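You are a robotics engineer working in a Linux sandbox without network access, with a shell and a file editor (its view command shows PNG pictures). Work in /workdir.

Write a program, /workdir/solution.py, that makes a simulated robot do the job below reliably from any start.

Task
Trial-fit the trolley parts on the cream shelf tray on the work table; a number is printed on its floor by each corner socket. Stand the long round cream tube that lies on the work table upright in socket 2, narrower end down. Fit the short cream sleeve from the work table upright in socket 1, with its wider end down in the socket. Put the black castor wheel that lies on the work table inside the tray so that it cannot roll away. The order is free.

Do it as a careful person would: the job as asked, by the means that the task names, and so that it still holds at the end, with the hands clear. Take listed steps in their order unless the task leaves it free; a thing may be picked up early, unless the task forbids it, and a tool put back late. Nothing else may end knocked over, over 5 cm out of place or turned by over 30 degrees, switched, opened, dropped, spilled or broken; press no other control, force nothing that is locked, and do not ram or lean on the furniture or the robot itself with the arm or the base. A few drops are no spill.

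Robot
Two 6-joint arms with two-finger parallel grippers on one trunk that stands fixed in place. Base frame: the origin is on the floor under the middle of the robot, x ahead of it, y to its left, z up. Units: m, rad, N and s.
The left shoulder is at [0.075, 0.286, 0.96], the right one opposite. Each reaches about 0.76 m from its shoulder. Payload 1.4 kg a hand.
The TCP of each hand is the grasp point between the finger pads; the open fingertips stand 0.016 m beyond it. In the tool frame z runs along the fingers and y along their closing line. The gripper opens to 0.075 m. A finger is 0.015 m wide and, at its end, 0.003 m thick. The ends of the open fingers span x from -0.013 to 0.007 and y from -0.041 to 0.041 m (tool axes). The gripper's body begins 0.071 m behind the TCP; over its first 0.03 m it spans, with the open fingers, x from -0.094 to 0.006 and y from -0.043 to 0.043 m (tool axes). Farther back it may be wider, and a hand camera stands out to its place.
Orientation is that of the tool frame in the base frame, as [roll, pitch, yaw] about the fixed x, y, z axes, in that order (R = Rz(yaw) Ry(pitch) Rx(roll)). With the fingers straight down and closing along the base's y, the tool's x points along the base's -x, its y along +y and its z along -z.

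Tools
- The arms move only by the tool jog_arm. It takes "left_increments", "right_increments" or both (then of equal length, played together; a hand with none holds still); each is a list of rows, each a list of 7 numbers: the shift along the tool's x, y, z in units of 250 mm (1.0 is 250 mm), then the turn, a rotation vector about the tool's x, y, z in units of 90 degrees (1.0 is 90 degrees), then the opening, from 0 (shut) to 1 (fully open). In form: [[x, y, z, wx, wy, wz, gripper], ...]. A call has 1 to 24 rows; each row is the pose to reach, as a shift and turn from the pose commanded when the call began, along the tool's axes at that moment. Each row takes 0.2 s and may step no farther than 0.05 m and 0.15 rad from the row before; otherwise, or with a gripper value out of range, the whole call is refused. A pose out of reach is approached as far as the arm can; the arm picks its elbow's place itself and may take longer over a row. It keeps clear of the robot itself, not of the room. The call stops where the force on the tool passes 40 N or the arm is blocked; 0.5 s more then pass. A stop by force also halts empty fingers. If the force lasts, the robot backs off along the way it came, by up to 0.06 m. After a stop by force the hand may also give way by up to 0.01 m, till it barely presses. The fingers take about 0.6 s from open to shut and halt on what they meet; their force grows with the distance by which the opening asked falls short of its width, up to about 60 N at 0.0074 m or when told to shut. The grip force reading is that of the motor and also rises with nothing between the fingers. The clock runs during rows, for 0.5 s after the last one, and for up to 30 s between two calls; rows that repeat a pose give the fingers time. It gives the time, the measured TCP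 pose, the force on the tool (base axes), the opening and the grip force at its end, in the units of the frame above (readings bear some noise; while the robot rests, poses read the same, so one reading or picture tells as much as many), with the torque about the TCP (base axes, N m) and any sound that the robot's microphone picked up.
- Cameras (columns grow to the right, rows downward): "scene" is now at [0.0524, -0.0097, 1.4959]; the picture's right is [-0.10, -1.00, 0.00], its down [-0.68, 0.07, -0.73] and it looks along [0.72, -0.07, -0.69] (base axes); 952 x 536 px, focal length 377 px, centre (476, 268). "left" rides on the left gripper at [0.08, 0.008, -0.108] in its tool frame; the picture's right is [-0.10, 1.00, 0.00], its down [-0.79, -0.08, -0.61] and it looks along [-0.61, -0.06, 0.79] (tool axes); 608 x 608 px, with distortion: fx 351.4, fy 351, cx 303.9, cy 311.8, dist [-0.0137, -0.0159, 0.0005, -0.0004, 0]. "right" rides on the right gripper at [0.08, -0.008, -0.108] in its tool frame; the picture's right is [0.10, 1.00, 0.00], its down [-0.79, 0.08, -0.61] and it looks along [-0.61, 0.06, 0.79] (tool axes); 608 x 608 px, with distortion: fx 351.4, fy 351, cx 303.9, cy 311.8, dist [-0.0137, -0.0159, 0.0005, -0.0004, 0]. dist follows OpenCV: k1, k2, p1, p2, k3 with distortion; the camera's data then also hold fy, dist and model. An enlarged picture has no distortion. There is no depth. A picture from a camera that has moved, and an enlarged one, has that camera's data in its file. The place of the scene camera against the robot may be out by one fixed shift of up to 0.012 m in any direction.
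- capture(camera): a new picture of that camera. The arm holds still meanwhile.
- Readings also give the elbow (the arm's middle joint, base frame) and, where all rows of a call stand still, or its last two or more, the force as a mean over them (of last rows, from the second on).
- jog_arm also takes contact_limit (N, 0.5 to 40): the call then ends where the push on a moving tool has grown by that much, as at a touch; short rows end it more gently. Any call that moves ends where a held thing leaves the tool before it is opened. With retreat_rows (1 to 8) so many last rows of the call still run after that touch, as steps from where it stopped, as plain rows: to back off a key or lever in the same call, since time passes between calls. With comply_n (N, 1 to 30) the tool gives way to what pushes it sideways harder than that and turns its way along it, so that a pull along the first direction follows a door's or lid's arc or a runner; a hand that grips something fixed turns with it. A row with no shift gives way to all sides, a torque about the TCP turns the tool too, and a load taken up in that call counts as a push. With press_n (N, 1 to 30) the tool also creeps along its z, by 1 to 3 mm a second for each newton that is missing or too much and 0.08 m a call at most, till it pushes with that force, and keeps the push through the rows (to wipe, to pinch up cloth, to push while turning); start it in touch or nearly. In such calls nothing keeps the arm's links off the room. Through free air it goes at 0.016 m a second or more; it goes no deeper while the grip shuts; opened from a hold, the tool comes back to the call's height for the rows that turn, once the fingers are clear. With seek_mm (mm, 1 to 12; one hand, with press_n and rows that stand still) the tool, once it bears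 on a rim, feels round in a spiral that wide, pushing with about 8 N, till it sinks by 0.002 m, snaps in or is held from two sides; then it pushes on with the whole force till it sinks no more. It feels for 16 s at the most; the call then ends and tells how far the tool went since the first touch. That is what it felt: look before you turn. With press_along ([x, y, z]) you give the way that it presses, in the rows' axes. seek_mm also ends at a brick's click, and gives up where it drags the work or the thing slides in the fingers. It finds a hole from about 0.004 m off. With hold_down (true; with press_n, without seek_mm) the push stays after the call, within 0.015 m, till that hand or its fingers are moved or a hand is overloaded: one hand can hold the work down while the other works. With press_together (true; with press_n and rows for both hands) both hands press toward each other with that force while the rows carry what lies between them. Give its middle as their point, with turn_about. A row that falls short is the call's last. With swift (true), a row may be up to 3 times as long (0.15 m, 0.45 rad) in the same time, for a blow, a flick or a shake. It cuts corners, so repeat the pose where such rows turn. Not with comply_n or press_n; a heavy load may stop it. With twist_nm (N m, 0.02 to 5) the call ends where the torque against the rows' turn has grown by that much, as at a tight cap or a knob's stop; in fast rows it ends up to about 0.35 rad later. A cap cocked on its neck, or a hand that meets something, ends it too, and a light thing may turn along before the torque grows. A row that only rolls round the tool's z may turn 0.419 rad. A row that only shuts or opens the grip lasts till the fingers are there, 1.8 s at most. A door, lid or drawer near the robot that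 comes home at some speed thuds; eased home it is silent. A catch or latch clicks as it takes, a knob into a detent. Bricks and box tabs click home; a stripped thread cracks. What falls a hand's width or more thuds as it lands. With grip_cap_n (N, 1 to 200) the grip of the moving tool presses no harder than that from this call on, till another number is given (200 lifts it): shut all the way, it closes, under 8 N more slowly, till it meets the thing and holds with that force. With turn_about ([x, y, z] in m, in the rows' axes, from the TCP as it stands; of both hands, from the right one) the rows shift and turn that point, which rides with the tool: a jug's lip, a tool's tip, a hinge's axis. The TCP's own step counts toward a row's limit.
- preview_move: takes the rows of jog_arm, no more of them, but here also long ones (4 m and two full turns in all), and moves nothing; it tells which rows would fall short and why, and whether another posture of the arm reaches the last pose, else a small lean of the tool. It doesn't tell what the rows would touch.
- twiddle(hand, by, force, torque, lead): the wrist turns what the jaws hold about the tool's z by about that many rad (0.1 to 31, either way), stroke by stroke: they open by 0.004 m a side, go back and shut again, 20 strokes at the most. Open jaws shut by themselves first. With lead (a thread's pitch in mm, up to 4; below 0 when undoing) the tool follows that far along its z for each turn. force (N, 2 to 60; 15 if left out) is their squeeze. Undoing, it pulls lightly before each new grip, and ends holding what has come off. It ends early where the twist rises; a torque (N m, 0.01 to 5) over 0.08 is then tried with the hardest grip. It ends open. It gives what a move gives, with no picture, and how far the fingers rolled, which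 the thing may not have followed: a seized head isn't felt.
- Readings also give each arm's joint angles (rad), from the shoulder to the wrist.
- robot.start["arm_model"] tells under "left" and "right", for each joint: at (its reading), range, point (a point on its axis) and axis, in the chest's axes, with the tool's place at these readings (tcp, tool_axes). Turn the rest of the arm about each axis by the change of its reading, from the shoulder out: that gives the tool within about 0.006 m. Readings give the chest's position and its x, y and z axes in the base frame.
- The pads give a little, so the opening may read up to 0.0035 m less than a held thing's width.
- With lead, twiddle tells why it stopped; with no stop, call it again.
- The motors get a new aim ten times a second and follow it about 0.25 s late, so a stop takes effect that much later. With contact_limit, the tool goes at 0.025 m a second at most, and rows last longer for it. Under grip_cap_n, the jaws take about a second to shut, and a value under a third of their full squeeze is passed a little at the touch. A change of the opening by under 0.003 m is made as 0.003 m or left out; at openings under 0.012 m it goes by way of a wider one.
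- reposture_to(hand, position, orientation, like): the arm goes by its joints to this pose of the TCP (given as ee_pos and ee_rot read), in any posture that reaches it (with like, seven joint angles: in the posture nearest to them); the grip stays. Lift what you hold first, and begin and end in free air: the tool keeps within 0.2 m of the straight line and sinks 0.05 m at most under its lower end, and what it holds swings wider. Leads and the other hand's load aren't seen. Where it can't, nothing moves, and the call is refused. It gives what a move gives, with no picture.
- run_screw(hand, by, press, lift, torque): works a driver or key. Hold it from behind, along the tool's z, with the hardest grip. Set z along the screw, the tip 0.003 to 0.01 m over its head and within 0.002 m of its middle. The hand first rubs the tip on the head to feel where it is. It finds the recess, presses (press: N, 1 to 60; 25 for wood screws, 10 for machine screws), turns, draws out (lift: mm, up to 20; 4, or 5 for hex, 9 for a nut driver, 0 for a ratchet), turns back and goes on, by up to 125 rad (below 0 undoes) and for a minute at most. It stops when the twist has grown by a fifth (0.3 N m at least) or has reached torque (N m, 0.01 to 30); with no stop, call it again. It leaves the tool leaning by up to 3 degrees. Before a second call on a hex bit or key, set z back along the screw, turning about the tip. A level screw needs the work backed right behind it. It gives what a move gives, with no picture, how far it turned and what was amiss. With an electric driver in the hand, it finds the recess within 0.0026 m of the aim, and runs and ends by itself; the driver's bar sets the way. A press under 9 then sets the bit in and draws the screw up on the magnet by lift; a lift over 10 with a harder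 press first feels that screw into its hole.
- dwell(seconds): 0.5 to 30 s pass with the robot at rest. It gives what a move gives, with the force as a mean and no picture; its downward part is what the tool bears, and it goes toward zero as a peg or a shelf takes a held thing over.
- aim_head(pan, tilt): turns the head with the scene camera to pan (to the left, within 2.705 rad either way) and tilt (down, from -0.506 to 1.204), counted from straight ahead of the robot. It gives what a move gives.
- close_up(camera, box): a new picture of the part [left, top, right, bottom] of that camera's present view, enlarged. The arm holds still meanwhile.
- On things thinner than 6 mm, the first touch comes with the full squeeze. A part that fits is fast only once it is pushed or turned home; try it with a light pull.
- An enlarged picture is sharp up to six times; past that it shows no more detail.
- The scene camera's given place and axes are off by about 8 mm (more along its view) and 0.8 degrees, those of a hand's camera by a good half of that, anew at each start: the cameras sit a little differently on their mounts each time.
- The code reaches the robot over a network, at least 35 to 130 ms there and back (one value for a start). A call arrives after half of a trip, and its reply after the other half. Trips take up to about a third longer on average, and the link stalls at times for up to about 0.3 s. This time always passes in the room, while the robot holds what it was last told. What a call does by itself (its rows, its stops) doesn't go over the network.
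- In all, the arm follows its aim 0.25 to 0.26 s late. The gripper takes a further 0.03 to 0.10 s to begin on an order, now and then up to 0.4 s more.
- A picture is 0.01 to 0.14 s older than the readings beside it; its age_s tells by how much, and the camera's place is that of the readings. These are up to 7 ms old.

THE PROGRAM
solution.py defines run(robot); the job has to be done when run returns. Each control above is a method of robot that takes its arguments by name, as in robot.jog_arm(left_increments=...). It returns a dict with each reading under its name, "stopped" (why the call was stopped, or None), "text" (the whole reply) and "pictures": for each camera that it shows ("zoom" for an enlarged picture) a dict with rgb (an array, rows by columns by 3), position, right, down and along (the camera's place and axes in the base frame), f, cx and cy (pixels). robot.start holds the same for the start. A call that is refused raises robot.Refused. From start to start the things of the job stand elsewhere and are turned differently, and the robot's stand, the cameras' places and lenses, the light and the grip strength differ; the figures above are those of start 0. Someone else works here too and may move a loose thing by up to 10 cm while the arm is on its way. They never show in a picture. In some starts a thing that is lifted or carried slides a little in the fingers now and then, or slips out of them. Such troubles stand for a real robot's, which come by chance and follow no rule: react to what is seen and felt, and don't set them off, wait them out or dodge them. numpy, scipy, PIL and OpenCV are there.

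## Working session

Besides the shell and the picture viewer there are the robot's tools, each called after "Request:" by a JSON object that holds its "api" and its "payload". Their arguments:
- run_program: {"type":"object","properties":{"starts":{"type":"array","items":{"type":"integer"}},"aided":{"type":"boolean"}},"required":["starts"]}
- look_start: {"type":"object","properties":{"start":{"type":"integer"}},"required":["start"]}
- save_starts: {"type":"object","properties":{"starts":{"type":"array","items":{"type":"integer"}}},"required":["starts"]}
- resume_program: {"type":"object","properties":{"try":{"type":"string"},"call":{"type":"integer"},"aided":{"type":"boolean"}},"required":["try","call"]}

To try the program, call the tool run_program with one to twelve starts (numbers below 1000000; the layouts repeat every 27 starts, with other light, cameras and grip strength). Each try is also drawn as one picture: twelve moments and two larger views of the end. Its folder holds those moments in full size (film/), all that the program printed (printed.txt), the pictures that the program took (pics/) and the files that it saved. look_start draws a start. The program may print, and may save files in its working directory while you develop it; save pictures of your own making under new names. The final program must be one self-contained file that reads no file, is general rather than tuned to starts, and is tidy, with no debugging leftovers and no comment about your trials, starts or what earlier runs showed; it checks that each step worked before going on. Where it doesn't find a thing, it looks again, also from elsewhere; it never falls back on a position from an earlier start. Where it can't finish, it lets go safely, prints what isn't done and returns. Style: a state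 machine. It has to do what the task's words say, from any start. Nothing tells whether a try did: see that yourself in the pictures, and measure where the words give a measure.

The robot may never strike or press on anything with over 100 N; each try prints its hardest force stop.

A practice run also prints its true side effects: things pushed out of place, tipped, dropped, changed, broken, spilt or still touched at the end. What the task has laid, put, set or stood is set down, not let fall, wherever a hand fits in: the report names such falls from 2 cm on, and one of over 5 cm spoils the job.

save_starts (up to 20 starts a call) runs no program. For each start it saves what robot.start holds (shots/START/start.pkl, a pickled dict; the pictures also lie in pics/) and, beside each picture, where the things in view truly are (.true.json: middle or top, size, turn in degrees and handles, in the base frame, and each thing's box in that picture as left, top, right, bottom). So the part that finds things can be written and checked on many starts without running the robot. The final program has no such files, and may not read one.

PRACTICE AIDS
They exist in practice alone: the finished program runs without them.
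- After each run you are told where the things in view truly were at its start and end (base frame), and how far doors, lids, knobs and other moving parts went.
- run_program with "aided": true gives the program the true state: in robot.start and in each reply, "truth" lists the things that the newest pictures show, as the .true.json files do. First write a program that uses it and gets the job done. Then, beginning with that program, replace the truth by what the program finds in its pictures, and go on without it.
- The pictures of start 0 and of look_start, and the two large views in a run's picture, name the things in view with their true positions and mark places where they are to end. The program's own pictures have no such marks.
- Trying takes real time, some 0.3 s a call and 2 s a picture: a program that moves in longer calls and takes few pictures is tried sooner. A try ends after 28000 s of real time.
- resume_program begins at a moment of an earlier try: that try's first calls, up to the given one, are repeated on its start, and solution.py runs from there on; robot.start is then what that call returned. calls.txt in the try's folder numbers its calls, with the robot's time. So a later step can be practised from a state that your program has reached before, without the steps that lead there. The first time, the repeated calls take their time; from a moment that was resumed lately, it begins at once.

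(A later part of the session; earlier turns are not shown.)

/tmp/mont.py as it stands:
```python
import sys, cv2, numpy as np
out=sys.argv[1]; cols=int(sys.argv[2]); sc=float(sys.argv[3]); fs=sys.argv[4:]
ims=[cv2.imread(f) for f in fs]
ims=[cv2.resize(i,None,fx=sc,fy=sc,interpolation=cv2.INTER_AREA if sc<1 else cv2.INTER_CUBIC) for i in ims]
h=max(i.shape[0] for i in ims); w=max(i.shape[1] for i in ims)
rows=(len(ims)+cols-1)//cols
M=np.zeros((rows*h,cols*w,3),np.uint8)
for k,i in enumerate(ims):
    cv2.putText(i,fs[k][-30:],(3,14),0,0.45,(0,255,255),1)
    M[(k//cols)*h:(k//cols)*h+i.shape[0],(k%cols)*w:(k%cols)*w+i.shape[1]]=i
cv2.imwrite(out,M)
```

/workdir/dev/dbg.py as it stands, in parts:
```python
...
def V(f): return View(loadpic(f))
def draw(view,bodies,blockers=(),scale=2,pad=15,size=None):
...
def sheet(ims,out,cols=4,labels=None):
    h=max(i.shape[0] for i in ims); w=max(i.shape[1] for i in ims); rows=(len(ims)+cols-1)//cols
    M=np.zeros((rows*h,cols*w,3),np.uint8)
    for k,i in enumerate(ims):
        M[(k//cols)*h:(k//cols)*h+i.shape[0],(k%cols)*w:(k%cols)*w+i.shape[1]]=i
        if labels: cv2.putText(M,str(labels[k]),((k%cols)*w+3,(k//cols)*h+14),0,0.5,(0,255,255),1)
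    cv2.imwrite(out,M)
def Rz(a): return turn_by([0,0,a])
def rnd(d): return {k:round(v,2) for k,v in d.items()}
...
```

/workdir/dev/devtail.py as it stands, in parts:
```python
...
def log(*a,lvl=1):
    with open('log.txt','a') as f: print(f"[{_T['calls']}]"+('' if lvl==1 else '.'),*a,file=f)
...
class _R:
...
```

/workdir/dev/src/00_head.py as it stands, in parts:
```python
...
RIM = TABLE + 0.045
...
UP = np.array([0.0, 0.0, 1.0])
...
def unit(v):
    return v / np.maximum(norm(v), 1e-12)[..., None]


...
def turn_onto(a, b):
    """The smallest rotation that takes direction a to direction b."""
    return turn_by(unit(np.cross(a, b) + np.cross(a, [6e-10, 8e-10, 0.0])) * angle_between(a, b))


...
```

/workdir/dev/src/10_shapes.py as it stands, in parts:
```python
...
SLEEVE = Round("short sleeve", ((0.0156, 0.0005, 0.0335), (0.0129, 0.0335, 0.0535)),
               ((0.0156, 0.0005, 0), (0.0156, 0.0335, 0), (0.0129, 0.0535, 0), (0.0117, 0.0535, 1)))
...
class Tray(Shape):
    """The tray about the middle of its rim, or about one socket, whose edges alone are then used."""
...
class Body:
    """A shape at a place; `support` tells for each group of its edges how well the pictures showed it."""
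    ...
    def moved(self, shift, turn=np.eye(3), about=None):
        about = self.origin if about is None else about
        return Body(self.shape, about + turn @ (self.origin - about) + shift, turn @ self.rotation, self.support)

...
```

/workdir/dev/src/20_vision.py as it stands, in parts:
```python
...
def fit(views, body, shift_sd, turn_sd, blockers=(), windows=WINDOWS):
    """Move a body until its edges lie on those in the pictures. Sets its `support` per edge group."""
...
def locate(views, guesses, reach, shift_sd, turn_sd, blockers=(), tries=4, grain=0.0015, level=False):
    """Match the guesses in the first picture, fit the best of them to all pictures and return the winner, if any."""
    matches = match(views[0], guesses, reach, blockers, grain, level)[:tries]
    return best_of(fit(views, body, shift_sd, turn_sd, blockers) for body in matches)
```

View /workdir/runs/016_start2/film.png

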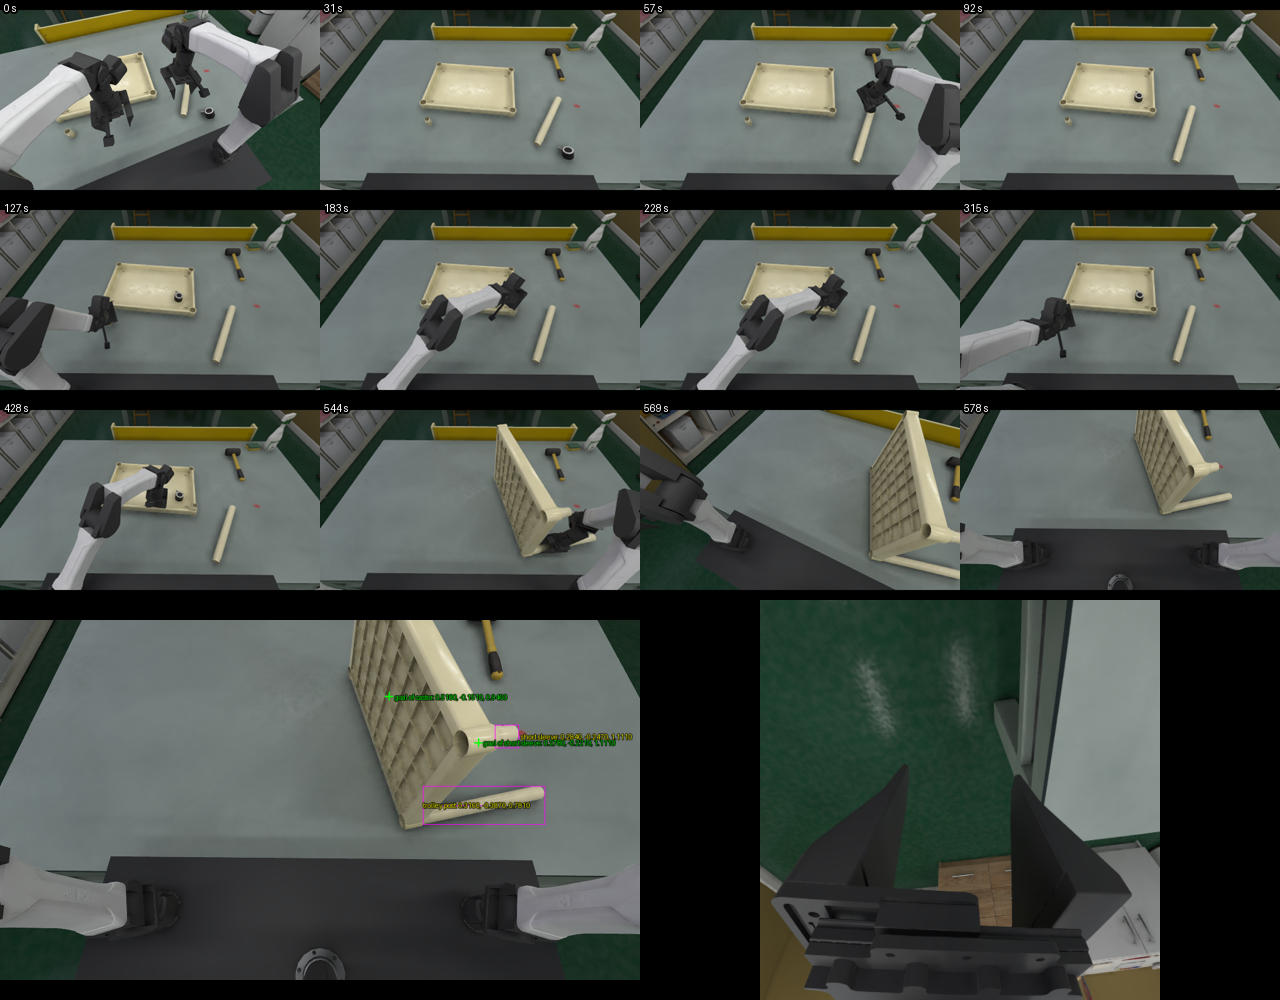

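```bash
cd /workdir && grep -v '^left_\|^right_' runs/016_start2/log.txt | grep -v '\]\.    cand' | cut -c1-150 | awk -F'[][]' '$2>=220 && $2<=335' | grep -v 'castor wheel \[\| held \|sight' | head -170
```

```text
[220].    jog 9 [0.8, -1.2, -2.7] miss [-1.0, 1.2, -6.6] [5.1, -6.2, 1.5]
[221]   miss [-1.0, 1.7, 2.0] [0.3, 0.8, -0.0] skew [-1.3, 0.3, 1.4] [5.1, -6.2, 1.5]
[222].    jog 9 [1.0, -1.7, 7.0] miss [-0.5, 1.0, -6.0] [1.9, -0.2, -0.6]
[223]   miss [-0.8, 1.6, 3.0] [0.1, 0.7, -0.0] skew [-1.2, -0.1, 1.3] [1.9, -0.2, -0.6]
[224].    jog 9 [0.8, -1.6, 6.0] miss [2.6, -1.7, 24.0] [-2.3, 2.3, 0.2]
[225]   miss [5.3, -4.3, 34.5] [-1.0, -0.4, 0.0] skew [-1.3, 0.1, 1.4] [-2.3, 2.3, 0.2]
[226].    jog 9 [-5.0, 3.3, -25.5] miss [-1.4, 1.5, -7.4] [5.2, -3.7, 1.0]
[227]   miss [-2.2, 4.5, 0.4] [0.2, 0.6, -0.0] skew [-1.1, -0.2, 1.2] [5.2, -3.7, 1.0]
[228].    jog 10 [2.2, -4.5, 8.6] miss [-1.5, 2.7, -8.7] [-2.4, 2.3, -0.1]
[229]   miss [-1.8, 3.5, 0.1] [1.9, 2.1, -0.0] skew [-1.2, 0.1, 1.3] [-2.4, 2.3, -0.1]
[230].    jog 9 [-0.1, -1.7, 8.8] miss [0.2, 0.0, 1.4] [1.7, -1.5, -0.1]
[231]   miss [0.5, 0.4, 10.4] [-0.5, -0.4, 0.0] skew [-1.3, 0.1, 1.4] [1.7, -1.5, -0.1]
[231]   hold [13.5, 21.6] [-3.1, 2.5, 33.0]
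[231] == ENTER
[232].    jog 4 [0.0, 0.0, -8.0] miss [-0.5, 0.3, -1.0] [2.1, -3.6, 0.4]
[232].    lower [27.4, 9.0, 0.0]
[233].    jog 4 [0.0, 0.0, -8.0] miss [0.4, -0.4, 1.9] [-2.1, 0.8, -0.6]
[233].    lower [27.4, 15.1, 1.9]
[234].    jog 4 [0.0, 0.0, -8.0] miss [0.0, 0.0, 2.9] [4.2, -2.9, -0.4]
[234].    lower [27.4, 20.2, 4.8]
[235].    jog 4 [0.0, 0.0, -7.2] miss [-0.2, -0.5, 4.9] [2.0, -1.1, 0.2]
[235].    lower [27.4, 22.5, 9.7]
[236].    jog 3 [0.0, 0.0, -4.9] miss [0.3, 0.1, 0.4] [1.8, -2.6, 1.0]
[236].    lower [27.4, 27.0, 10.0]
[236]   entered [16.6] [1.8, -2.6, 1.0]
[236] == PUSH_HOME
[237]   depth 0.86 [-0.2, -0.0, 15.8] by readings [-1.0, -0.2, 16.4] true (15.5, 2, [0.498, -0.18, 0.785])
[238].    jog 24 [-0.0, 0.0, -4.0] miss [0.2, -0.6, 3.2] [2.4, -3.0, 2.2]
[238]   pushed 8 [0.2, -0.6, -0.8] [-0.2, -0.2, 0.4] [2.4, -3.0, 2.2]
[239]   depth 0.85 [-0.1, 0.0, 16.4] by readings [-0.9, 0.0, 17.1] true (16.5, 2, [0.499, -0.18, 0.785])
[240].    jog 24 [0.0, 0.0, -4.0] miss [0.6, -1.1, 0.8] [0.2, 0.7, 2.3]
[240]   pushed 12 [0.6, -1.1, -3.2] [-0.2, -0.1, 0.0] [0.2, 0.7, 2.3]
[241]   depth 0.84 [-0.1, -0.1, 19.2] by readings [-1.2, 0.3, 20.1] true (19.5, 0, [0.499, -0.181, 0.785])
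[241] == RELEASE
[242]   release short sleeve ([0.499, -0.181, 0.812], 0)
[243].    jog 1 [0.0, 0.0, 0.0] miss [0.2, 0.2, -0.1] [-3.0, 4.6, 1.4]
[244]   released ([0.499, -0.181, 0.812], 0)
[245].    jog 8 [-39.5, 39.7, 57.1] miss [-0.2, 1.4, -13.3] [5.1, -4.7, -0.1]
[245] == SURVEY
[246].    jog 24 [99.4, 443.6, 49.3] miss [-1.2, -3.6, -2.7] [10.7, 0.1, 0.8]
[247].    jog 24 [-244.1, 282.4, 43.4] miss [-0.9, -1.0, -5.6] [1.7, 1.2, -1.0]
[248].    jog 24 [-281.4, -32.4, 35.8] miss [-2.4, 0.0, -9.2] [-0.1, 6.2, 3.8]
[249].    jog 4 [-22.7, -20.1, 3.9] miss [-3.1, 1.5, -7.9] [0.0, 3.6, 0.8]
[259] tray [680.5, 48.8, 805.0] -5.1 0.81 {1: 0, 2: 1, 3: 2, 4: 3} pulled [3.0, -3.4, 0.0] true [0.683, 0.056, 0.771]
[259]    short sleeve [493.2, -185.4, 813.3] q 0.7 lean 1.2 head -25.1 err [-5.8, -4.4, 1.3] 0 DONE [-1.4, 0.6, -18.7]
[259]    trolley post [375.3, -336.7, 775.5] q 0.81 lean 90.0 head -28.7 err [-4.7, -4.7, -2.5] 90  [-596.8, -40.4, -29.5]
[259] == CHOOSE
[259] == SLIDE_TRAY
[259] tray left [-52.8, 7.8, 0.0] [507.9, 64.0, 798.0]
[260].    jog 24 [190.4, 64.6, -25.9] miss [-4.0, -6.5, 1.5] [-2.5, -2.2, -1.8]
[261].    jog 24 [235.3, -116.3, -44.5] miss [-4.5, -4.5, 1.0] [-6.4, -1.9, -1.3]
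[262].    jog 24 [102.3, -301.7, -60.6] miss [-1.6, -1.1, 3.9] [-0.9, 1.3, 0.3]
[263].    jog 9 [-22.4, -117.7, -23.2] miss [-0.9, -0.5, 5.1] [-4.8, 3.3, 0.1]
[264].    jog 4 [0.9, 0.5, -35.1] miss [0.9, -1.2, 3.2] [-1.4, 0.5, 1.5]
[265].    jog 2 [-0.9, 1.2, -3.2] miss [-0.4, -0.1, -3.1] [-7.8, 6.5, -0.2]
[266].    jog 2 [0.4, 0.1, 3.1] miss [0.3, 0.7, -1.7] [-0.9, 0.7, -1.2]
[267].    jog 4 [-0.3, -0.7, -28.3] miss [2.0, -0.8, 4.8] [0.0, 0.0, 1.1]
[268].    jog 2 [-2.0, 0.8, -4.8] miss [-0.5, 0.3, -2.1] [1.4, -1.0, 1.4]
[269].    jog 1 [0.0, 0.0, 0.0] miss [-4.2, 1.5, -1.0] [0.8, -1.2, 1.7]
[269]   pinched 0.0176 [-4.7, 1.8, -3.1]
[269]   left [-52.8, 7.8, 0.0] [0.8, -1.2, 1.7]
[270].    jog 12 [-52.8, 7.8, 0.0] miss [4.4, 0.8, -0.1] [5.7, -3.7, 3.7]
[270]   left [-4.4, -0.8, 0.1] [5.7, -3.7, 3.7]
[271].    jog 2 [-4.4, -0.8, 0.1] miss [2.2, 0.5, -0.0] [8.6, -4.3, 1.8]
[271]   left [-2.2, -0.5, 0.0] [8.6, -4.3, 1.8]
[272].    jog 1 [0.0, 0.0, 0.0] miss [-3.3, -2.0, -3.3] [2.2, 0.0, 0.2]
[273].    jog 7 [0.0, 0.0, 70.0] miss [-3.2, 2.0, -12.0] [1.0, -0.1, -1.4]
[273] == SURVEY
[274].    jog 24 [-11.8, 325.2, 69.2] miss [-0.0, -3.0, 4.3] [7.8, 0.2, 1.3]
[275].    jog 24 [-211.2, 172.9, 56.9] miss [-0.1, -0.7, -1.4] [3.1, 3.7, 2.2]
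[276].    jog 24 [-211.3, -34.0, 42.8] miss [-4.1, -1.3, -3.8] [0.0, 3.4, 1.5]
[277].    jog 2 [-6.4, -4.6, 1.5] miss [-4.8, -1.5, -4.1] [0.3, 2.5, 0.7]
[288] tray [626.1, 53.8, 805.0] -7.3 0.8 {1: 0, 2: 1, 3: 2, 4: 3} pulled [-51.5, 1.7, 0.0] true [0.628, 0.06, 0.771]
[288]    short sleeve [429.8, -172.8, 813.1] q 0.7 lean 1.3 head -24.6 err [-5.2, -4.8, 1.1] 0 DONE [-1.4, 0.6, -18.9]
[288]    trolley post [375.3, -336.7, 775.4] q 0.81 lean 90.0 head -28.7 err [-4.7, -4.7, -2.6] 90  [-531.8, -40.1, -29.7]
[288] == CHOOSE
[288] move long tube right [0.06 0.   1.22 0.   1.  ] [757.9, -215.1, 785.0] True
[288] == PICK
[289].    jog 24 [223.3, 39.4, -88.2] miss [-2.6, 0.7, 4.4] [0.0, -1.0, 1.6]
[290].    jog 23 [78.6, 196.9, -80.2] miss [1.6, 0.5, 5.1] [-0.5, -1.2, 1.8]
[291]   off 0.08 [2.0, 3.5, -0.6] [0.8, 1.8, -1.4]
[292].    jog 5 [-13.2, 11.2, -41.1] miss [-0.1, -0.2, -1.2] [-1.0, -0.9, 2.0]
[293]   off 0.035 [-0.1, 0.9, -1.5] [0.0, 0.1, -0.1]
[294].    jog 4 [-9.6, 6.2, -31.5] miss [-1.9, -0.9, -1.2] [-0.1, -0.5, 0.7]
[295]   off 0 [-1.0, 2.1, -1.2] [-0.0, 0.1, 0.1]
[296].    jog 1 [0.0, 0.0, 0.0] miss [-1.7, 0.9, -0.8] [1.4, -0.9, 1.1]
[297].    jog 8 [0.0, 0.0, 80.0] miss [-2.3, 0.2, -3.6] [0.2, -0.4, -2.7]
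[298] == CARRY_TO_SOCKET
[298]   hold [54.4, 9.5] [-4.6, -1.2, 40.3]
[298]   spots [36, 78, 112, 8, 32, 76]
[299].    jog 24 [350.4, 43.3, 120.0] miss [-5.1, -2.6, -0.9] [-4.9, 0.1, -0.6]
[300].    jog 12 [75.5, 8.6, -67.3] miss [-3.5, -1.5, 2.5] [-5.1, -0.9, 1.0]
[301].    jog 3 [3.5, 1.5, -20.5] miss [2.2, 1.0, 5.6] [-1.9, -0.8, 0.9]
[302].    jog 2 [-2.2, -1.0, -5.6] miss [2.5, 0.4, 2.3] [-1.8, -1.0, 0.9]
[303]   miss [-55.4, -22.7, 37.2] [-1.0, -0.4, 0.0] skew [-0.2, -0.9, 0.5] [-1.8, -1.0, 0.9]
[303] == LINE_UP
[304].    jog 13 [55.9, 21.6, -23.1] miss [-1.0, -1.7, -1.9] [-6.0, -0.9, 1.9]
[305]   miss [-0.6, -2.7, 10.9] [-0.5, 1.1, 0.0] skew [-0.2, -0.7, 0.5] [-6.0, -0.9, 1.9]
[306].    jog 9 [-0.7, 2.1, -1.9] miss [0.8, 0.9, 2.2] [6.7, -0.2, 0.1]
[307]   miss [0.6, 0.3, 10.5] [-0.2, -0.1, 0.0] skew [-0.2, -0.5, 0.5] [6.7, -0.2, 0.1]
[307]   hold [56.3, 11.2] [-4.8, -1.2, 44.2]
[307] == ENTER
[308].    jog 4 [0.0, 0.0, -8.0] miss [-0.2, -0.3, -1.9] [-1.4, 0.4, 1.7]
[308].    lower [27.5, 9.9, 0.0]
[309].    jog 4 [0.0, 0.0, -8.0] miss [0.0, 0.0, -1.8] [-6.0, 0.0, 1.7]
[309].    lower [27.5, 19.7, 0.0]
[310].    jog 4 [0.0, 0.0, -7.8] miss [0.3, 0.0, 1.0] [-6.2, -0.9, 1.9]
[310].    lower [27.5, 26.5, 1.0]
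[310]   entered [16.0] [-6.2, -0.9, 1.9]
[310] == PUSH_HOME
[311]   depth 0.57 [0.7, -0.3, 15.1] by readings [0.3, 0.1, 16.3] true (15.0, 1, [0.763, -0.208, 0.785])
[312].    jog 24 [0.0, -0.0, -4.0] miss [0.8, 0.4, 3.3] [-8.1, -1.5, 2.5]
[312]   pushed 8 [0.8, 0.4, -0.7] [0.2, -0.3, -0.2] [-8.1, -1.5, 2.5]
[313]   depth 0.63 [0.6, -0.1, 16.2] by readings [-0.7, -0.1, 16.9] true (16.0, 0, [0.764, -0.207, 0.785])
[314].    jog 24 [0.0, -0.0, -4.0] miss [1.8, 0.1, 0.9] [0.8, -0.5, 1.5]
[314]   pushed 12 [1.8, 0.1, -3.1] [0.4, -0.7, -0.1] [0.8, -0.5, 1.5]
[315]   depth 0.27 [-0.0, 0.6, 18.9] by readings [-0.7, 0.1, 21.9] true (19.0, 0, [0.766, -0.207, 0.785])
[316].    jog 24 [0.0, 0.0, -4.0] miss [0.1, 0.3, 2.7] [5.0, -0.7, 1.1]
[316]   pushed 16 [0.1, 0.3, -1.3] [0.1, -0.7, -0.0] [5.0, -0.7, 1.1]
[317]   depth 0.21 [-0.7, 1.0, 20.5] by readings [-0.1, -0.0, 25.0] true (20.0, 0, [0.766, -0.207, 0.785])
[318] TEXT t: 524.9
[318].    jog 24 [-0.0, 0.0, -4.0] miss [-0.6, -1.0, 2.3] [-9.8, -1.9, 5.2]
[318] TROUBLE the right arm was stopped: stopped in row 14 (right hand): the arm was blocked; the commanded pose is now the measured one
[318] == RECOVER
[319].    jog 6 [0.0, 0.0, 50.0] miss [-8.8, -3.6, -45.8] [1.1, -0.9, -5.8]
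[319] == SET_DOWN
[320].    jog 24 [-129.2, -184.2, 4.0] miss [1.2, -17.2, 1.6] [10.8, -2.3, -4.4]
[321].    jog 24 [-223.7, 60.3, 18.0] miss [21.2, -7.0, 10.9] [5.9, 0.0, -3.0]
[322].    jog 11 [-101.2, 24.3, 6.9] miss [33.5, -5.8, 9.5] [4.1, -0.1, -2.2]
[324].    jog 10 [-38.9, 30.4, -88.0] miss [-11.8, 6.9, -1.3] [-0.1, 0.9, -1.6]
[325].    jog 3 [11.8, -6.9, 1.3] miss [-7.1, 1.0, -2.9] [-1.5, -0.5, -0.5]
[326].    jog 2 [7.1, -1.0, 2.9] miss [-4.6, 0.9, -1.1] [-1.7, 0.1, -3.1]
[327].    jog 4 [0.0, 0.0, -8.0] miss [-0.3, 1.0, 5.6] [-1.2, -0.5, 1.3]
[327].    lower [26.9, 2.4, 5.6]
[328].    jog 4 [0.0, 0.0, -8.0] miss [-1.2, 3.4, 5.4] [-2.7, 0.0, 3.1]
[328].    lower [26.9, 5.0, 11.0]
[329].    jog 2 [0.0, 0.0, 11.0] miss [0.5, -1.3, -9.9] [-0.3, 0.8, -3.1]
[329]   down [-5.6, 4.0, 15.0] [-0.3, 0.8, -3.1]
[329] == RELEASE
[330]   release long tube ([0.316, -0.385, 0.785], 89)
[331].    jog 1 [0.0, 0.0, 0.0] miss [-8.8, 2.6, 3.6] [-0.3, -0.8, -0.9]
[332]   released ([0.316, -0.387, 0.781], 90)
[333].    jog 8 [15.0, -36.4, 69.7] miss [-2.4, 1.4, -0.7] [1.1, 0.3, -2.3]
[333] == SURVEY
[334].    jog 24 [-91.7, -185.3, 73.0] miss [1.7, 2.0, 1.0] [0.1, 0.4, -1.6]
[335].    jog 24 [-197.4, -35.0, 83.2] miss [0.2, -1.3, -1.0] [1.2, -0.1, -2.4]
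```

```bash
cd /workdir && grep 'jog\|miss\|==' runs/016_start2/log.txt | cut -c1-130 | awk -F'[][]' '$2>=55 && $2<=113'
```

```text
[55] == CHOOSE
[55] == PICK
[56].    jog 24 [183.3, 17.8, -67.3] miss [-0.7, 0.4, 3.1] [0.3, 0.9, 0.0]
[57].    jog 24 [156.1, -135.6, -53.2] miss [1.2, 1.2, 1.8] [4.4, 2.0, 1.1]
[58].    jog 20 [23.7, -169.7, -28.9] miss [1.6, 2.6, -0.8] [5.9, 0.1, -0.5]
[60].    jog 5 [29.5, 16.1, -28.0] miss [-4.0, 1.1, -0.5] [-2.8, 0.7, 1.3]
[61].    jog 2 [4.0, -1.1, 0.5] miss [2.9, -1.4, 1.8] [-3.9, -0.4, 0.5]
[62].    jog 2 [-2.9, 1.4, -1.8] miss [1.2, -0.5, -0.1] [-2.2, 1.0, -0.1]
[64].    jog 4 [21.5, 9.7, -26.9] miss [-3.8, 1.7, -1.3] [-2.6, -0.3, 0.9]
[65].    jog 2 [3.8, -1.7, 1.3] miss [1.2, -0.3, 0.8] [-2.1, 0.6, 3.1]
[67].    jog 2 [-0.6, -2.4, -2.2] miss [2.9, -0.4, 2.2] [-0.8, 0.7, 1.5]
[68].    jog 2 [-2.9, 0.4, -2.2] miss [2.5, -0.4, 0.9] [1.5, 1.0, 1.6]
[70].    jog 2 [-2.8, -0.5, -1.1] miss [1.1, -0.8, 0.5] [0.4, 1.3, 2.0]
[72].    jog 2 [-3.0, 0.5, 0.1] miss [-1.5, 0.1, -3.3] [2.5, -1.1, 0.0]
[73].    jog 2 [1.5, -0.1, 3.3] miss [-3.4, 0.6, -4.2] [1.0, -0.2, -2.3]
[74].    jog 2 [3.4, -0.6, 4.2] miss [-0.7, 0.1, -0.3] [0.6, -0.8, -2.4]
[76].    jog 2 [2.7, 1.5, 0.3] miss [-2.7, -0.4, -0.4] [0.1, -1.1, -0.8]
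[78].    jog 2 [2.9, 1.7, 0.2] miss [1.9, -0.7, 2.4] [-2.6, -0.8, 0.4]
[79].    jog 2 [-1.9, 0.7, -2.4] miss [1.7, -0.3, 1.9] [-1.5, -0.5, 0.9]
[81].    jog 2 [-3.0, -0.6, -2.0] miss [0.6, 0.9, 0.7] [-3.0, 0.1, 1.5]
[83].    jog 1 [0.0, 0.0, 0.0] miss [0.4, -0.1, -0.1] [-2.5, 0.8, 1.1]
[84].    jog 8 [0.0, 0.0, 80.0] miss [-1.8, 1.1, -5.4] [0.4, -1.2, -3.9]
[85] == CARRY_TO_SOCKET
[86].    jog 24 [99.2, -171.8, 36.5] miss [0.9, 3.8, 9.3] [-8.2, 5.5, -0.9]
[87].    jog 24 [-1.1, -197.0, 2.5] miss [1.5, 2.6, 12.6] [-7.0, 6.4, -2.2]
[88].    jog 12 [-36.4, -82.1, -8.6] miss [2.8, 0.8, 14.0] [-5.2, 5.1, -1.8]
[89].    jog 4 [-2.8, -0.8, -32.0] miss [-1.5, 1.5, -5.3] [-6.3, 7.3, -1.7]
[90]   miss [-4.4, 0.8, 31.0] [2.8, 0.0, -0.0] skew [-1.5, 0.4, 1.5] [-6.3, 7.3, -1.7]
[90] == LINE_UP
[91].    jog 8 [4.4, 1.8, -17.2] miss [-0.9, -2.4, -1.8] [5.1, -6.8, 0.8]
[92]   miss [-2.7, -4.6, 11.7] [0.0, -0.2, 0.0] skew [-1.6, 0.3, 1.5] [5.1, -6.8, 0.8]
[93].    jog 9 [2.7, 4.6, -2.7] miss [-1.6, -0.0, -4.5] [3.9, -5.7, 0.2]
[94]   miss [-2.1, 0.5, 4.4] [-0.2, -0.1, 0.0] skew [-1.3, -0.1, 1.3] [3.9, -5.7, 0.2]
[95].    jog 9 [2.1, -0.5, 4.6] miss [0.8, -0.8, 5.9] [2.7, -2.4, 0.9]
[96]   miss [1.4, -1.1, 15.3] [-0.2, -0.4, 0.0] skew [-1.5, 0.4, 1.4] [2.7, -2.4, 0.9]
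[97].    jog 8 [-1.4, 1.1, -6.3] miss [-0.1, 0.5, -2.2] [2.7, -3.6, 0.4]
[98]   miss [-0.3, 0.7, 6.6] [-0.2, -0.3, 0.0] skew [-1.5, 0.0, 1.4] [2.7, -3.6, 0.4]
[98] == ENTER
[99].    jog 4 [0.0, 0.0, -8.0] miss [0.4, -0.8, 5.1] [0.9, -0.7, 1.0]
[100].    jog 4 [0.0, 0.0, -8.0] miss [1.0, -0.5, 4.9] [0.1, -0.4, 2.0]
[101].    jog 4 [0.0, 0.0, -8.0] miss [1.7, -2.1, 6.4] [0.4, -0.7, 4.0]
[102].    jog 4 [0.0, 0.0, -8.0] miss [3.0, -3.2, 7.5] [2.2, -3.9, 4.3]
[103].    jog 4 [0.0, 0.0, 26.5] miss [-4.1, 5.4, -21.8] [-4.3, 4.1, -0.6]
[103] == LINE_UP
[104].    jog 10 [-1.4, 0.3, 10.8] miss [0.7, -0.0, 7.9] [0.1, -0.2, 1.2]
[105]   miss [-1.4, 2.4, 22.3] [1.0, 0.7, -0.0] skew [-1.5, 0.3, 1.5] [0.1, -0.2, 1.2]
[106].    jog 8 [0.7, -1.5, -13.4] miss [0.2, -0.2, -2.6] [-1.6, 1.7, 0.5]
[107]   miss [-0.3, 0.4, 6.7] [0.3, 0.3, -0.0] skew [-1.6, 0.3, 1.5] [-1.6, 1.7, 0.5]
[107] == ENTER
[108].    jog 4 [0.0, 0.0, -8.0] miss [-0.2, 0.0, 1.5] [2.5, -2.4, 1.1]
[109].    jog 4 [0.0, 0.0, -8.0] miss [2.9, -3.8, 7.8] [2.5, -3.1, 2.3]
[110].    jog 4 [0.0, 0.0, -8.0] miss [1.1, -1.8, 7.3] [-0.9, 1.1, 3.4]
[111].    jog 4 [0.0, 0.0, -8.0] miss [2.2, -2.2, 7.8] [0.9, -1.4, 4.5]
[112].    jog 4 [0.0, 0.0, 25.9] miss [-5.8, 6.3, -25.0] [-5.3, 5.4, 0.7]
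[112] == LINE_UP
[113].    jog 10 [-0.2, 1.4, 14.0] miss [-1.7, 2.6, -11.8] [3.0, -4.2, 0.1]
```

```bash
cd /workdir && head -3 runs/016_start2/log.txt; sed -n 105,110p runs/016_start2/calls.txt; cat > dev/x7.py <<'E'

def run(robot):
    robot=_R(robot)
    def shots(tag):
        r=robot.capture(camera='left')
        z=robot.close_up(camera='left',box=[240,110,370,240])
        T={t['name']:t for t in r['truth']}
        log(tag,r['left_ee_pos'],r['left_contact_force'],T['short sleeve'],T.get('shelf tray socket number 1'))
        cv2.imwrite(f'z_{tag}.png',np.asarray(z['pictures']['zoom']['rgb'])[...,::-1])
        return r
    r=shots('a')
    R=Rotation.from_euler('xyz',r['left_ee_rot']).as_matrix()
    d=R.T@[0,0,-0.004]/0.25
    for i in range(5):
        robot.jog_arm(left_increments=[[*(d*s),0,0,0,0] for s in (.5,1,1)])
        shots(str(i))
E
cat dev/src/*.py dev/devtail.py dev/x7.py > solution.py
```

```text
[0] calib left ([-2.6, -3.2, 4.1], 0.86)
[0] calib right ([7.3, 0.2, -2.9], 0.78)
[0] == SURVEY
105 170.5 s capture
106 172.9 s jog_arm
107 173.0 s capture
108 174.6 s jog_arm
109 175.9 s jog_arm
110 177.3 s jog_arm
```

Request:
{"api": "resume_program", "payload": {"try": "016_start2", "call": 107, "aided": true}}

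```text
start 2: the program crashed; ended at 173 s after 2 calls; force stops 0; side effects: sleeve is still touched; picture: runs/017_start2/film.png
truly, at the start (base frame, m): trolley post middle [0.452, -0.371, 0.777], turned -124.0 degrees; shelf tray socket number 2 top [0.82, -0.206, 0.785], turned -6.0 degrees; castor middle [0.296, -0.385, 0.768], turned 140.0 degrees; shelf tray top [0.68, 0.059, 0.771], turned -6.0 degrees; short sleeve middle [0.427, 0.275, 0.787], turned -103.0 degrees; shelf tray socket number 1 top [0.492, -0.174, 0.785], turned -6.0 degrees; castor wheel middle [0.273, -0.402, 0.799], turned to 57.9 degrees (shut 0.0, open 360.0); castor swivel middle [0.274, -0.4, 0.784], turned to -8.3 degrees (shut 0.0, open 360.0); castor wheel middle [0.263, -0.409, 0.778], turned to 58.6 degrees (shut 0.0, open 360.0)
truly, at the end (base frame, m): trolley post middle [0.38, -0.332, 0.778], turned -118.0 degrees; shelf tray socket number 2 top [0.822, -0.206, 0.785], turned -5.0 degrees; shelf tray top [0.681, 0.058, 0.771], turned -5.0 degrees; short sleeve middle [0.494, -0.176, 0.838], turned -166.0 degrees; shelf tray socket number 1 top [0.493, -0.176, 0.785], turned -5.0 degrees; castor wheel middle [0.589, -0.108, 0.804], turned to 57.8 degrees (shut 0.0, open 360.0); castor wheel middle [0.589, -0.108, 0.78], turned to 61.5 degrees (shut 0.0, open 360.0); castor swivel middle [0.599, -0.105, 0.792], turned to -8.4 degrees (shut 0.0, open 360.0); shelf tray middle [0.681, 0.058, 0.783], turned -5.0 degrees
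truly, parts that move: castor wheel turns from 0 (shut) to 360 (open) degrees: 57.9 at the start, 57.9 to 58.6 on the way, 57.9 at the end; castor swivel turns from 0 (shut) to 360 (open) degrees: -8.3 at the start, -8.4 to -8.3 on the way, -8.4 at the end; castor wheel turns from 0 (shut) to 360 (open) degrees: 58.1 at the start, 57.9 to 58.1 on the way, 57.9 at the end; castor wheel turns from 0 (shut) to 360 (open) degrees: 58 at the start, 57.9 to 58 on the way, 57.9 at the end; castor wheel turns from 0 (shut) to 360 (open) degrees: 58 at the start, 57.9 to 58 on the way, 57.9 at the end; castor wheel turns from 0 (shut) to 360 (open) degrees: 58 at the start, 57.9 to 58 on the way, 57.9 at the end; castor wheel turns from 0 (shut) to 360 (open) degrees: 58 at the start, 57.9 to 58 on the way, 57.9 at the end; castor wheel turns from 0 (shut) to 360 (open) degrees: 58 at the start, 57.9 to 58 on the way, 57.9 at the end
Traceback (most recent call last):
  File "solution.py", line 1680, in run
    r=shots('a')
  File "solution.py", line 1677, in shots
    log(tag,r['left_ee_pos'],r['left_contact_force'],T['short sleeve'],T.get('shelf tray socket number 1'))
            ~^^^^^^^^^^^^^^^
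KeyError: 'left_ee_pos'
```

```bash
cd /workdir && sed -i "s/r=robot.capture(camera='left')/r=robot.capture(camera='left'); r={**S[0],**r}/; s/    def shots(tag):/    S=[robot.dwell(seconds=0.5)]\n    def shots(tag):/; s/        robot.jog_arm(left_inc/        S[0]=robot.jog_arm(left_inc/" dev/x7.py && cat dev/src/*.py dev/devtail.py dev/x7.py > solution.py
```

```text
(no output)
```

Request:
{"api": "resume_program", "payload": {"try": "016_start2", "call": 107, "aided": true}}

```text
start 2: the program ran to its end; ended at 182 s after 18 calls; force stops 0; side effects: sleeve is still touched; picture: runs/018_start2/film.png
truly, at the start (base frame, m): trolley post middle [0.452, -0.371, 0.777], turned -124.0 degrees; shelf tray socket number 2 top [0.82, -0.206, 0.785], turned -6.0 degrees; castor middle [0.296, -0.385, 0.768], turned 140.0 degrees; shelf tray top [0.68, 0.059, 0.771], turned -6.0 degrees; short sleeve middle [0.427, 0.275, 0.787], turned -103.0 degrees; shelf tray socket number 1 top [0.492, -0.174, 0.785], turned -6.0 degrees; castor wheel middle [0.273, -0.402, 0.799], turned to 57.9 degrees (shut 0.0, open 360.0); castor swivel middle [0.274, -0.4, 0.784], turned to -8.3 degrees (shut 0.0, open 360.0); castor wheel middle [0.263, -0.409, 0.778], turned to 58.6 degrees (shut 0.0, open 360.0)
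truly, at the end (base frame, m): trolley post middle [0.38, -0.332, 0.778], turned -118.0 degrees; shelf tray socket number 2 top [0.822, -0.206, 0.785], turned -5.0 degrees; shelf tray top [0.681, 0.058, 0.771], turned -5.0 degrees; short sleeve middle [0.497, -0.181, 0.832], turned -166.0 degrees; shelf tray socket number 1 top [0.494, -0.176, 0.785], turned -5.0 degrees; castor wheel middle [0.589, -0.108, 0.804], turned to 57.8 degrees (shut 0.0, open 360.0); castor wheel middle [0.589, -0.108, 0.78], turned to 61.5 degrees (shut 0.0, open 360.0); castor swivel middle [0.599, -0.105, 0.792], turned to -8.4 degrees (shut 0.0, open 360.0); shelf tray middle [0.681, 0.058, 0.783], turned -5.0 degrees
truly, parts that move: castor wheel turns from 0 (shut) to 360 (open) degrees: 57.9 at the start, 57.9 to 58.6 on the way, 58.6 at the end; castor swivel turns from 0 (shut) to 360 (open) degrees: -8.3 at the start, -8.4 to -8.3 on the way, -8.4 at the end; castor wheel turns from 0 (shut) to 360 (open) degrees: 57.8 at the start, 57.8 to 61.5 on the way, 61.5 at the end
```

```bash
cd /workdir && cut -c1-420 runs/018_start2/log.txt; python /tmp/mont.py /tmp/m.png 3 0.7 runs/018_start2/z_a.png runs/018_start2/z_[0-4].png; python -c "
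import cv2;print(cv2.imread('runs/018_start2/z_a.png').shape)"
```

```text
[3] a [0.4895, -0.1727, 0.87] [-2.4, 1.5, 0.8] {'name': 'short sleeve', 'centre': [0.494, -0.176, 0.838], 'size': [0.031, 0.031, 0.054], 'yaw': -166.0, 'tilt': 1, 'foot_top_z': [0.811, 0.866]} {'name': 'shelf tray socket number 1', 'top': [0.493, -0.176, 0.785], 'size': [0.034, 0.034], 'yaw': -5.0}
[6] 0 [0.4905, -0.1734, 0.8675] [1.1, -0.9, 1.1] {'name': 'short sleeve', 'centre': [0.495, -0.177, 0.836], 'size': [0.031, 0.031, 0.054], 'yaw': -166.0, 'tilt': 1, 'foot_top_z': [0.809, 0.863]} {'name': 'shelf tray socket number 1', 'top': [0.493, -0.176, 0.785], 'size': [0.034, 0.034], 'yaw': -5.0}
[9] 1 [0.4904, -0.1737, 0.8654] [0.1, -1.3, 1.5] {'name': 'short sleeve', 'centre': [0.495, -0.177, 0.834], 'size': [0.031, 0.031, 0.054], 'yaw': -166.0, 'tilt': 1, 'foot_top_z': [0.806, 0.861]} {'name': 'shelf tray socket number 1', 'top': [0.493, -0.176, 0.785], 'size': [0.034, 0.034], 'yaw': -5.0}
[12] 2 [0.4907, -0.1747, 0.8629] [3.1, -3.7, 3.3] {'name': 'short sleeve', 'centre': [0.495, -0.178, 0.832], 'size': [0.031, 0.031, 0.054], 'yaw': -166.0, 'tilt': 1, 'foot_top_z': [0.804, 0.859]} {'name': 'shelf tray socket number 1', 'top': [0.494, -0.176, 0.785], 'size': [0.034, 0.034], 'yaw': -5.0}
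[15] 3 [0.4913, -0.1764, 0.863] [2.2, -1.9, 1.6] {'name': 'short sleeve', 'centre': [0.496, -0.18, 0.832], 'size': [0.031, 0.031, 0.054], 'yaw': -166.0, 'tilt': 2, 'foot_top_z': [0.804, 0.86]} {'name': 'shelf tray socket number 1', 'top': [0.494, -0.176, 0.785], 'size': [0.034, 0.034], 'yaw': -5.0}
[18] 4 [0.4924, -0.1769, 0.8629] [-0.7, 0.8, 3.3] {'name': 'short sleeve', 'centre': [0.497, -0.181, 0.832], 'size': [0.031, 0.031, 0.054], 'yaw': -166.0, 'tilt': 2, 'foot_top_z': [0.804, 0.86]} {'name': 'shelf tray socket number 1', 'top': [0.494, -0.176, 0.785], 'size': [0.034, 0.034], 'yaw': -5.0}
(608, 608, 3)
```

View /tmp/m.png

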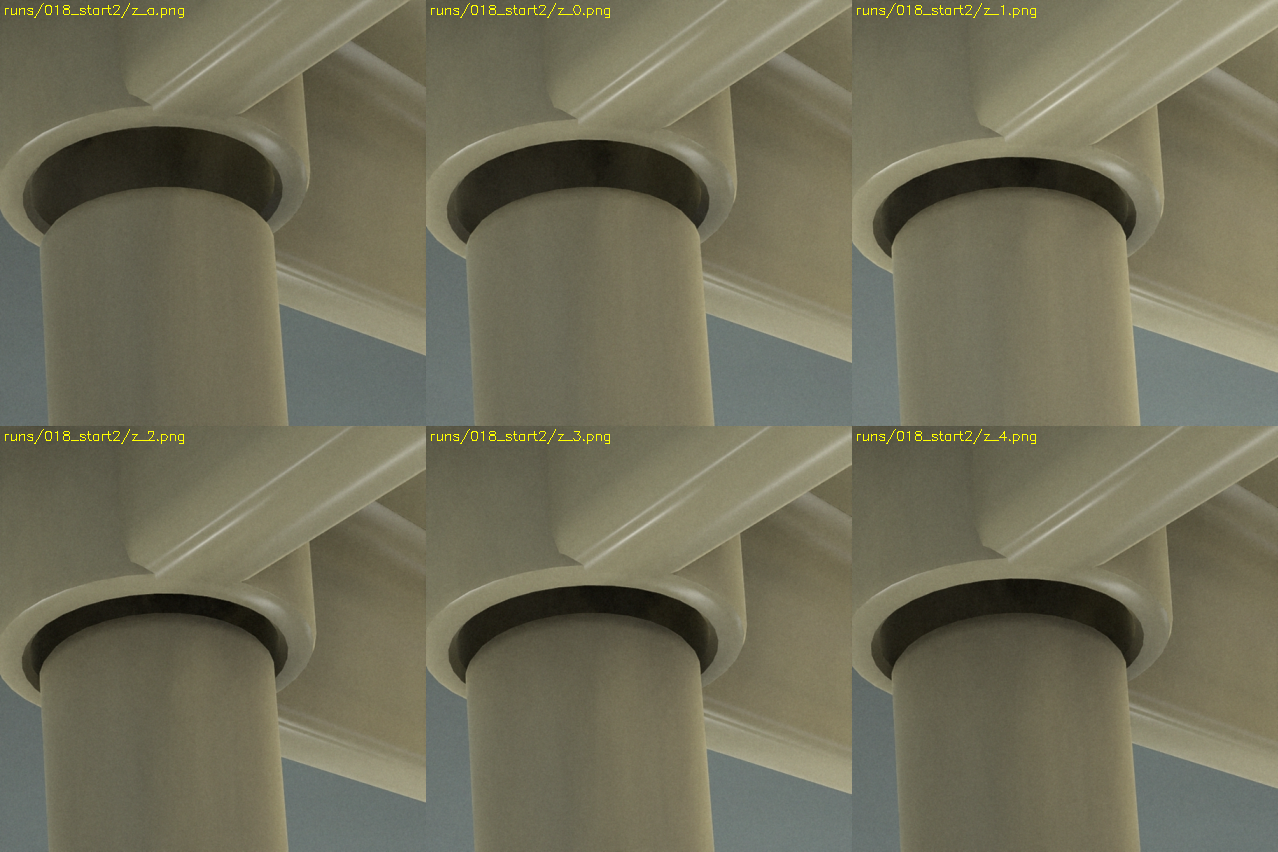

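```bash
cd /workdir && cat dev/dbg.py; ls runs/018_start2/pics; cat runs/018_start2/pics/*zoom.json | head -c 700; echo; cat $(ls runs/018_start2/pics/*left.json | tail -1)
```

```text
import json,glob,cv2,numpy as np,pickle,sys,time
exec(''.join(l for f in sorted(glob.glob('/workdir/dev/src/*.py')) for l in open(f) if '#DBG' not in l))
def loadpic(f):
    if not f.startswith('/'): f='/workdir/runs/'+f
    f=f.replace('.png','')
    d=json.load(open(f+'.json')); d['rgb']=cv2.imread(f+'.png')[...,::-1]; return d
def V(f): return View(loadpic(f))
def draw(view,bodies,blockers=(),scale=2,pad=15,size=None):
    allp=[visible_edges(view,b,blockers) for b in bodies if b is not None]
    P=np.vstack([a[1] for a in allp]+[np.zeros((0,2))])
    if len(P)==0: P=np.array([[0,0],view.size])
    lo=np.maximum(P.min(0)-pad,0).astype(int); hi=np.minimum(P.max(0)+pad,view.size).astype(int)
    if size: scale=size/max(hi-lo)
    im=cv2.resize(view.rgb[lo[1]:hi[1],lo[0]:hi[0],::-1].astype(np.uint8),None,fx=scale,fy=scale,interpolation=cv2.INTER_CUBIC)
    for a in allp:
        for p,n,s in zip(a[1],a[2],a[3]):
            q=(p-lo+0.5)*scale-0.5
            cv2.circle(im,tuple(int(v) for v in np.round(q*8)),8,(0,0,255) if s==0 else (255,0,0),-1,cv2.LINE_AA,3)
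    return im
def sheet(ims,out,cols=4,labels=None):
    h=max(i.shape[0] for i in ims); w=max(i.shape[1] for i in ims); rows=(len(ims)+cols-1)//cols
    M=np.zeros((rows*h,cols*w,3),np.uint8)
    for k,i in enumerate(ims):
        M[(k//cols)*h:(k//cols)*h+i.shape[0],(k%cols)*w:(k%cols)*w+i.shape[1]]=i
        if labels: cv2.putText(M,str(labels[k]),((k%cols)*w+3,(k//cols)*h+14),0,0.5,(0,255,255),1)
    cv2.imwrite(out,M)
def Rz(a): return turn_by([0,0,a])
def rnd(d): return {k:round(v,2) for k,v in d.items()}
np.set_printoptions(precision=4,suppress=True,linewidth=160)
134_left.json
134_left.png
136_left.json
136_left.png
137_zoom.json
137_zoom.png
139_left.json
139_left.png
140_zoom.json
140_zoom.png
142_left.json
142_left.png
143_zoom.json
143_zoom.png
145_left.json
145_left.png
146_zoom.json
146_zoom.png
148_left.json
148_left.png
149_zoom.json
149_zoom.png
151_left.json
151_left.png
152_zoom.json
152_zoom.png
{"position": [0.4014, -0.0714, 0.8866], "right": [0.7541, 0.6561, 0.0289], "down": [0.0459, -0.0966, 0.9942], "along": [0.6551, -0.7484, -0.103], "f": 1621.3, "cx": 298.5, "cy": 940.0, "age_s": 0.113}{"position": [0.4021, -0.072, 0.8833], "right": [0.7539, 0.6564, 0.0289], "down": [0.0427, -0.0928, 0.9948], "along": [0.6557, -0.7487, -0.098], "f": 1621.3, "cx": 298.5, "cy": 940.0, "age_s": 0.113}{"position": [0.4019, -0.0725, 0.8805], "right": [0.7538, 0.6564, 0.029], "down": [0.0405, -0.0905, 0.995], "along": [0.6557, -0.749, -0.0948], "f": 1621.3, "cx": 298.5, "cy": 940.0, "age_s": 0.133}{"position": [0.4023, -0.0729, 0.8776], "right": [0.7542, 0.6561, 0.0286], "down": [0.0363, -0.0851, 0.
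{"position": [0.4039, -0.0752, 0.8751], "right": [0.7534, 0.657, 0.0266], "down": [0.027, -0.0714, 0.9971], "along": [0.657, -0.7505, -0.0716], "f": 351.4, "cx": 303.9, "cy": 311.8, "fy": 351.0, "dist": [-0.0137, -0.0159, 0.0005, -0.0004, 0], "model": "radial", "age_s": 0.141}
```

```bash
cd /workdir/dev && cat > t6.py <<'E'
from dbg import *
FINE=(0.001,0.0006,0.0004,0.0003,0.0002)
rad=unit(np.array([0.493-.06,-0.176-.3,0])); tan=np.cross(UP,rad)
truth=[(0.494,-0.176,0.838),(0.495,-0.177,0.836),(0.495,-0.177,0.834),(0.495,-0.178,0.832),(0.496,-0.18,0.832),(0.497,-0.181,0.832)]
ims=[]
for k,n in enumerate(range(136,152,3)):
    w,z=V(f'018_start2/pics/{n}_left'),V(f'018_start2/pics/{n+1}_zoom')
    sl=Body(SLEEVE,np.array(truth[k])-0.027*UP,np.eye(3))
    sl=locate([w],[sl.moved(d*w.axes[2]) for d in (0,-.005,.005,-.01,.01)],0.02,0.005,0.05)
    so=Body(Tray(0),sl.origin-(truth[k][2]-.027-RIM)*UP,turn_onto(UP,sl.axis)@Rz(-0.09))
    so=locate([w],[so.moved(d*w.axes[2]) for d in (0,-.003,.003,-.006)],0.008,0.01,0.06,[sl])
    def rel(a,b):
        R=turn_onto(b.axis,UP); d=R@(a.origin-b.origin); return (np.array([d@rad,d@tan,d[2]])*1000).round(2), np.degrees(np.cross(b.axis,a.axis)@tan).round(1)
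    s2=fit([z,w],sl,0.005,0.05,[so],FINE); o2=fit([z],so,0.005,0.05,[s2],FINE)
    print(k,'wide',rel(sl,so),'zoom',rel(s2,o2),round(s2.quality,2),round(o2.quality,2),'shift',((s2.origin-sl.origin)@rad*1e3).round(2),((o2.origin-so.origin)@rad*1e3).round(2),rnd(o2.support))
    if k in (0,4): ims+= [draw(z,[s2,o2],[s2],scale=1.4,pad=40)]
sheet(ims,'/tmp/m.png',2)
E
python t6.py
```

```text
0 wide (array([-0.53,  0.14,  6.72]), np.float64(0.2)) zoom (array([0.3 , 0.1 , 6.29]), np.float64(0.5)) 0.74 0.61 shift 0.58 -0.2 {0: 0.71, 1: 0.49, 2: 0.34, 3: 0.92}
1 wide (array([1.  , 0.37, 4.13]), np.float64(0.0)) zoom (array([1.86, 0.26, 4.03]), np.float64(-0.6)) 0.74 0.64 shift 0.61 -0.28 {0: 0.8, 1: 0.31, 2: 0.47, 3: 0.97}
2 wide (array([1.47, 0.34, 1.84]), np.float64(-0.3)) zoom (array([1.94, 0.29, 1.96]), np.float64(-0.9)) 0.76 0.66 shift 0.61 0.14 {0: 0.75, 1: 0.35, 2: 0.55, 3: 0.99}
3 wide (array([ 2.66,  0.06, -0.05]), np.float64(-0.3)) zoom (array([ 2.81, -0.02,  0.24]), np.float64(-1.0)) 0.74 0.69 shift 0.56 0.4 {0: 0.69, 1: 0.52, 2: 0.57, 3: 0.99}
4 wide (array([ 4.5 , -0.42,  0.13]), np.float64(-1.0)) zoom (array([ 4.94, -0.45,  0.26]), np.float64(-1.6)) 0.72 0.68 shift 0.66 0.22 {0: 0.69, 1: 0.49, 2: 0.61, 3: 0.92}
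5 wide (array([ 6.31, -0.24,  0.2 ]), np.float64(-1.3)) zoom (array([ 6.91, -0.3 ,  0.11]), np.float64(-1.9)) 0.73 0.63 shift 0.5 -0.1 {0: 0.74, 1: 0.36, 2: 0.46, 3: 0.97}
```

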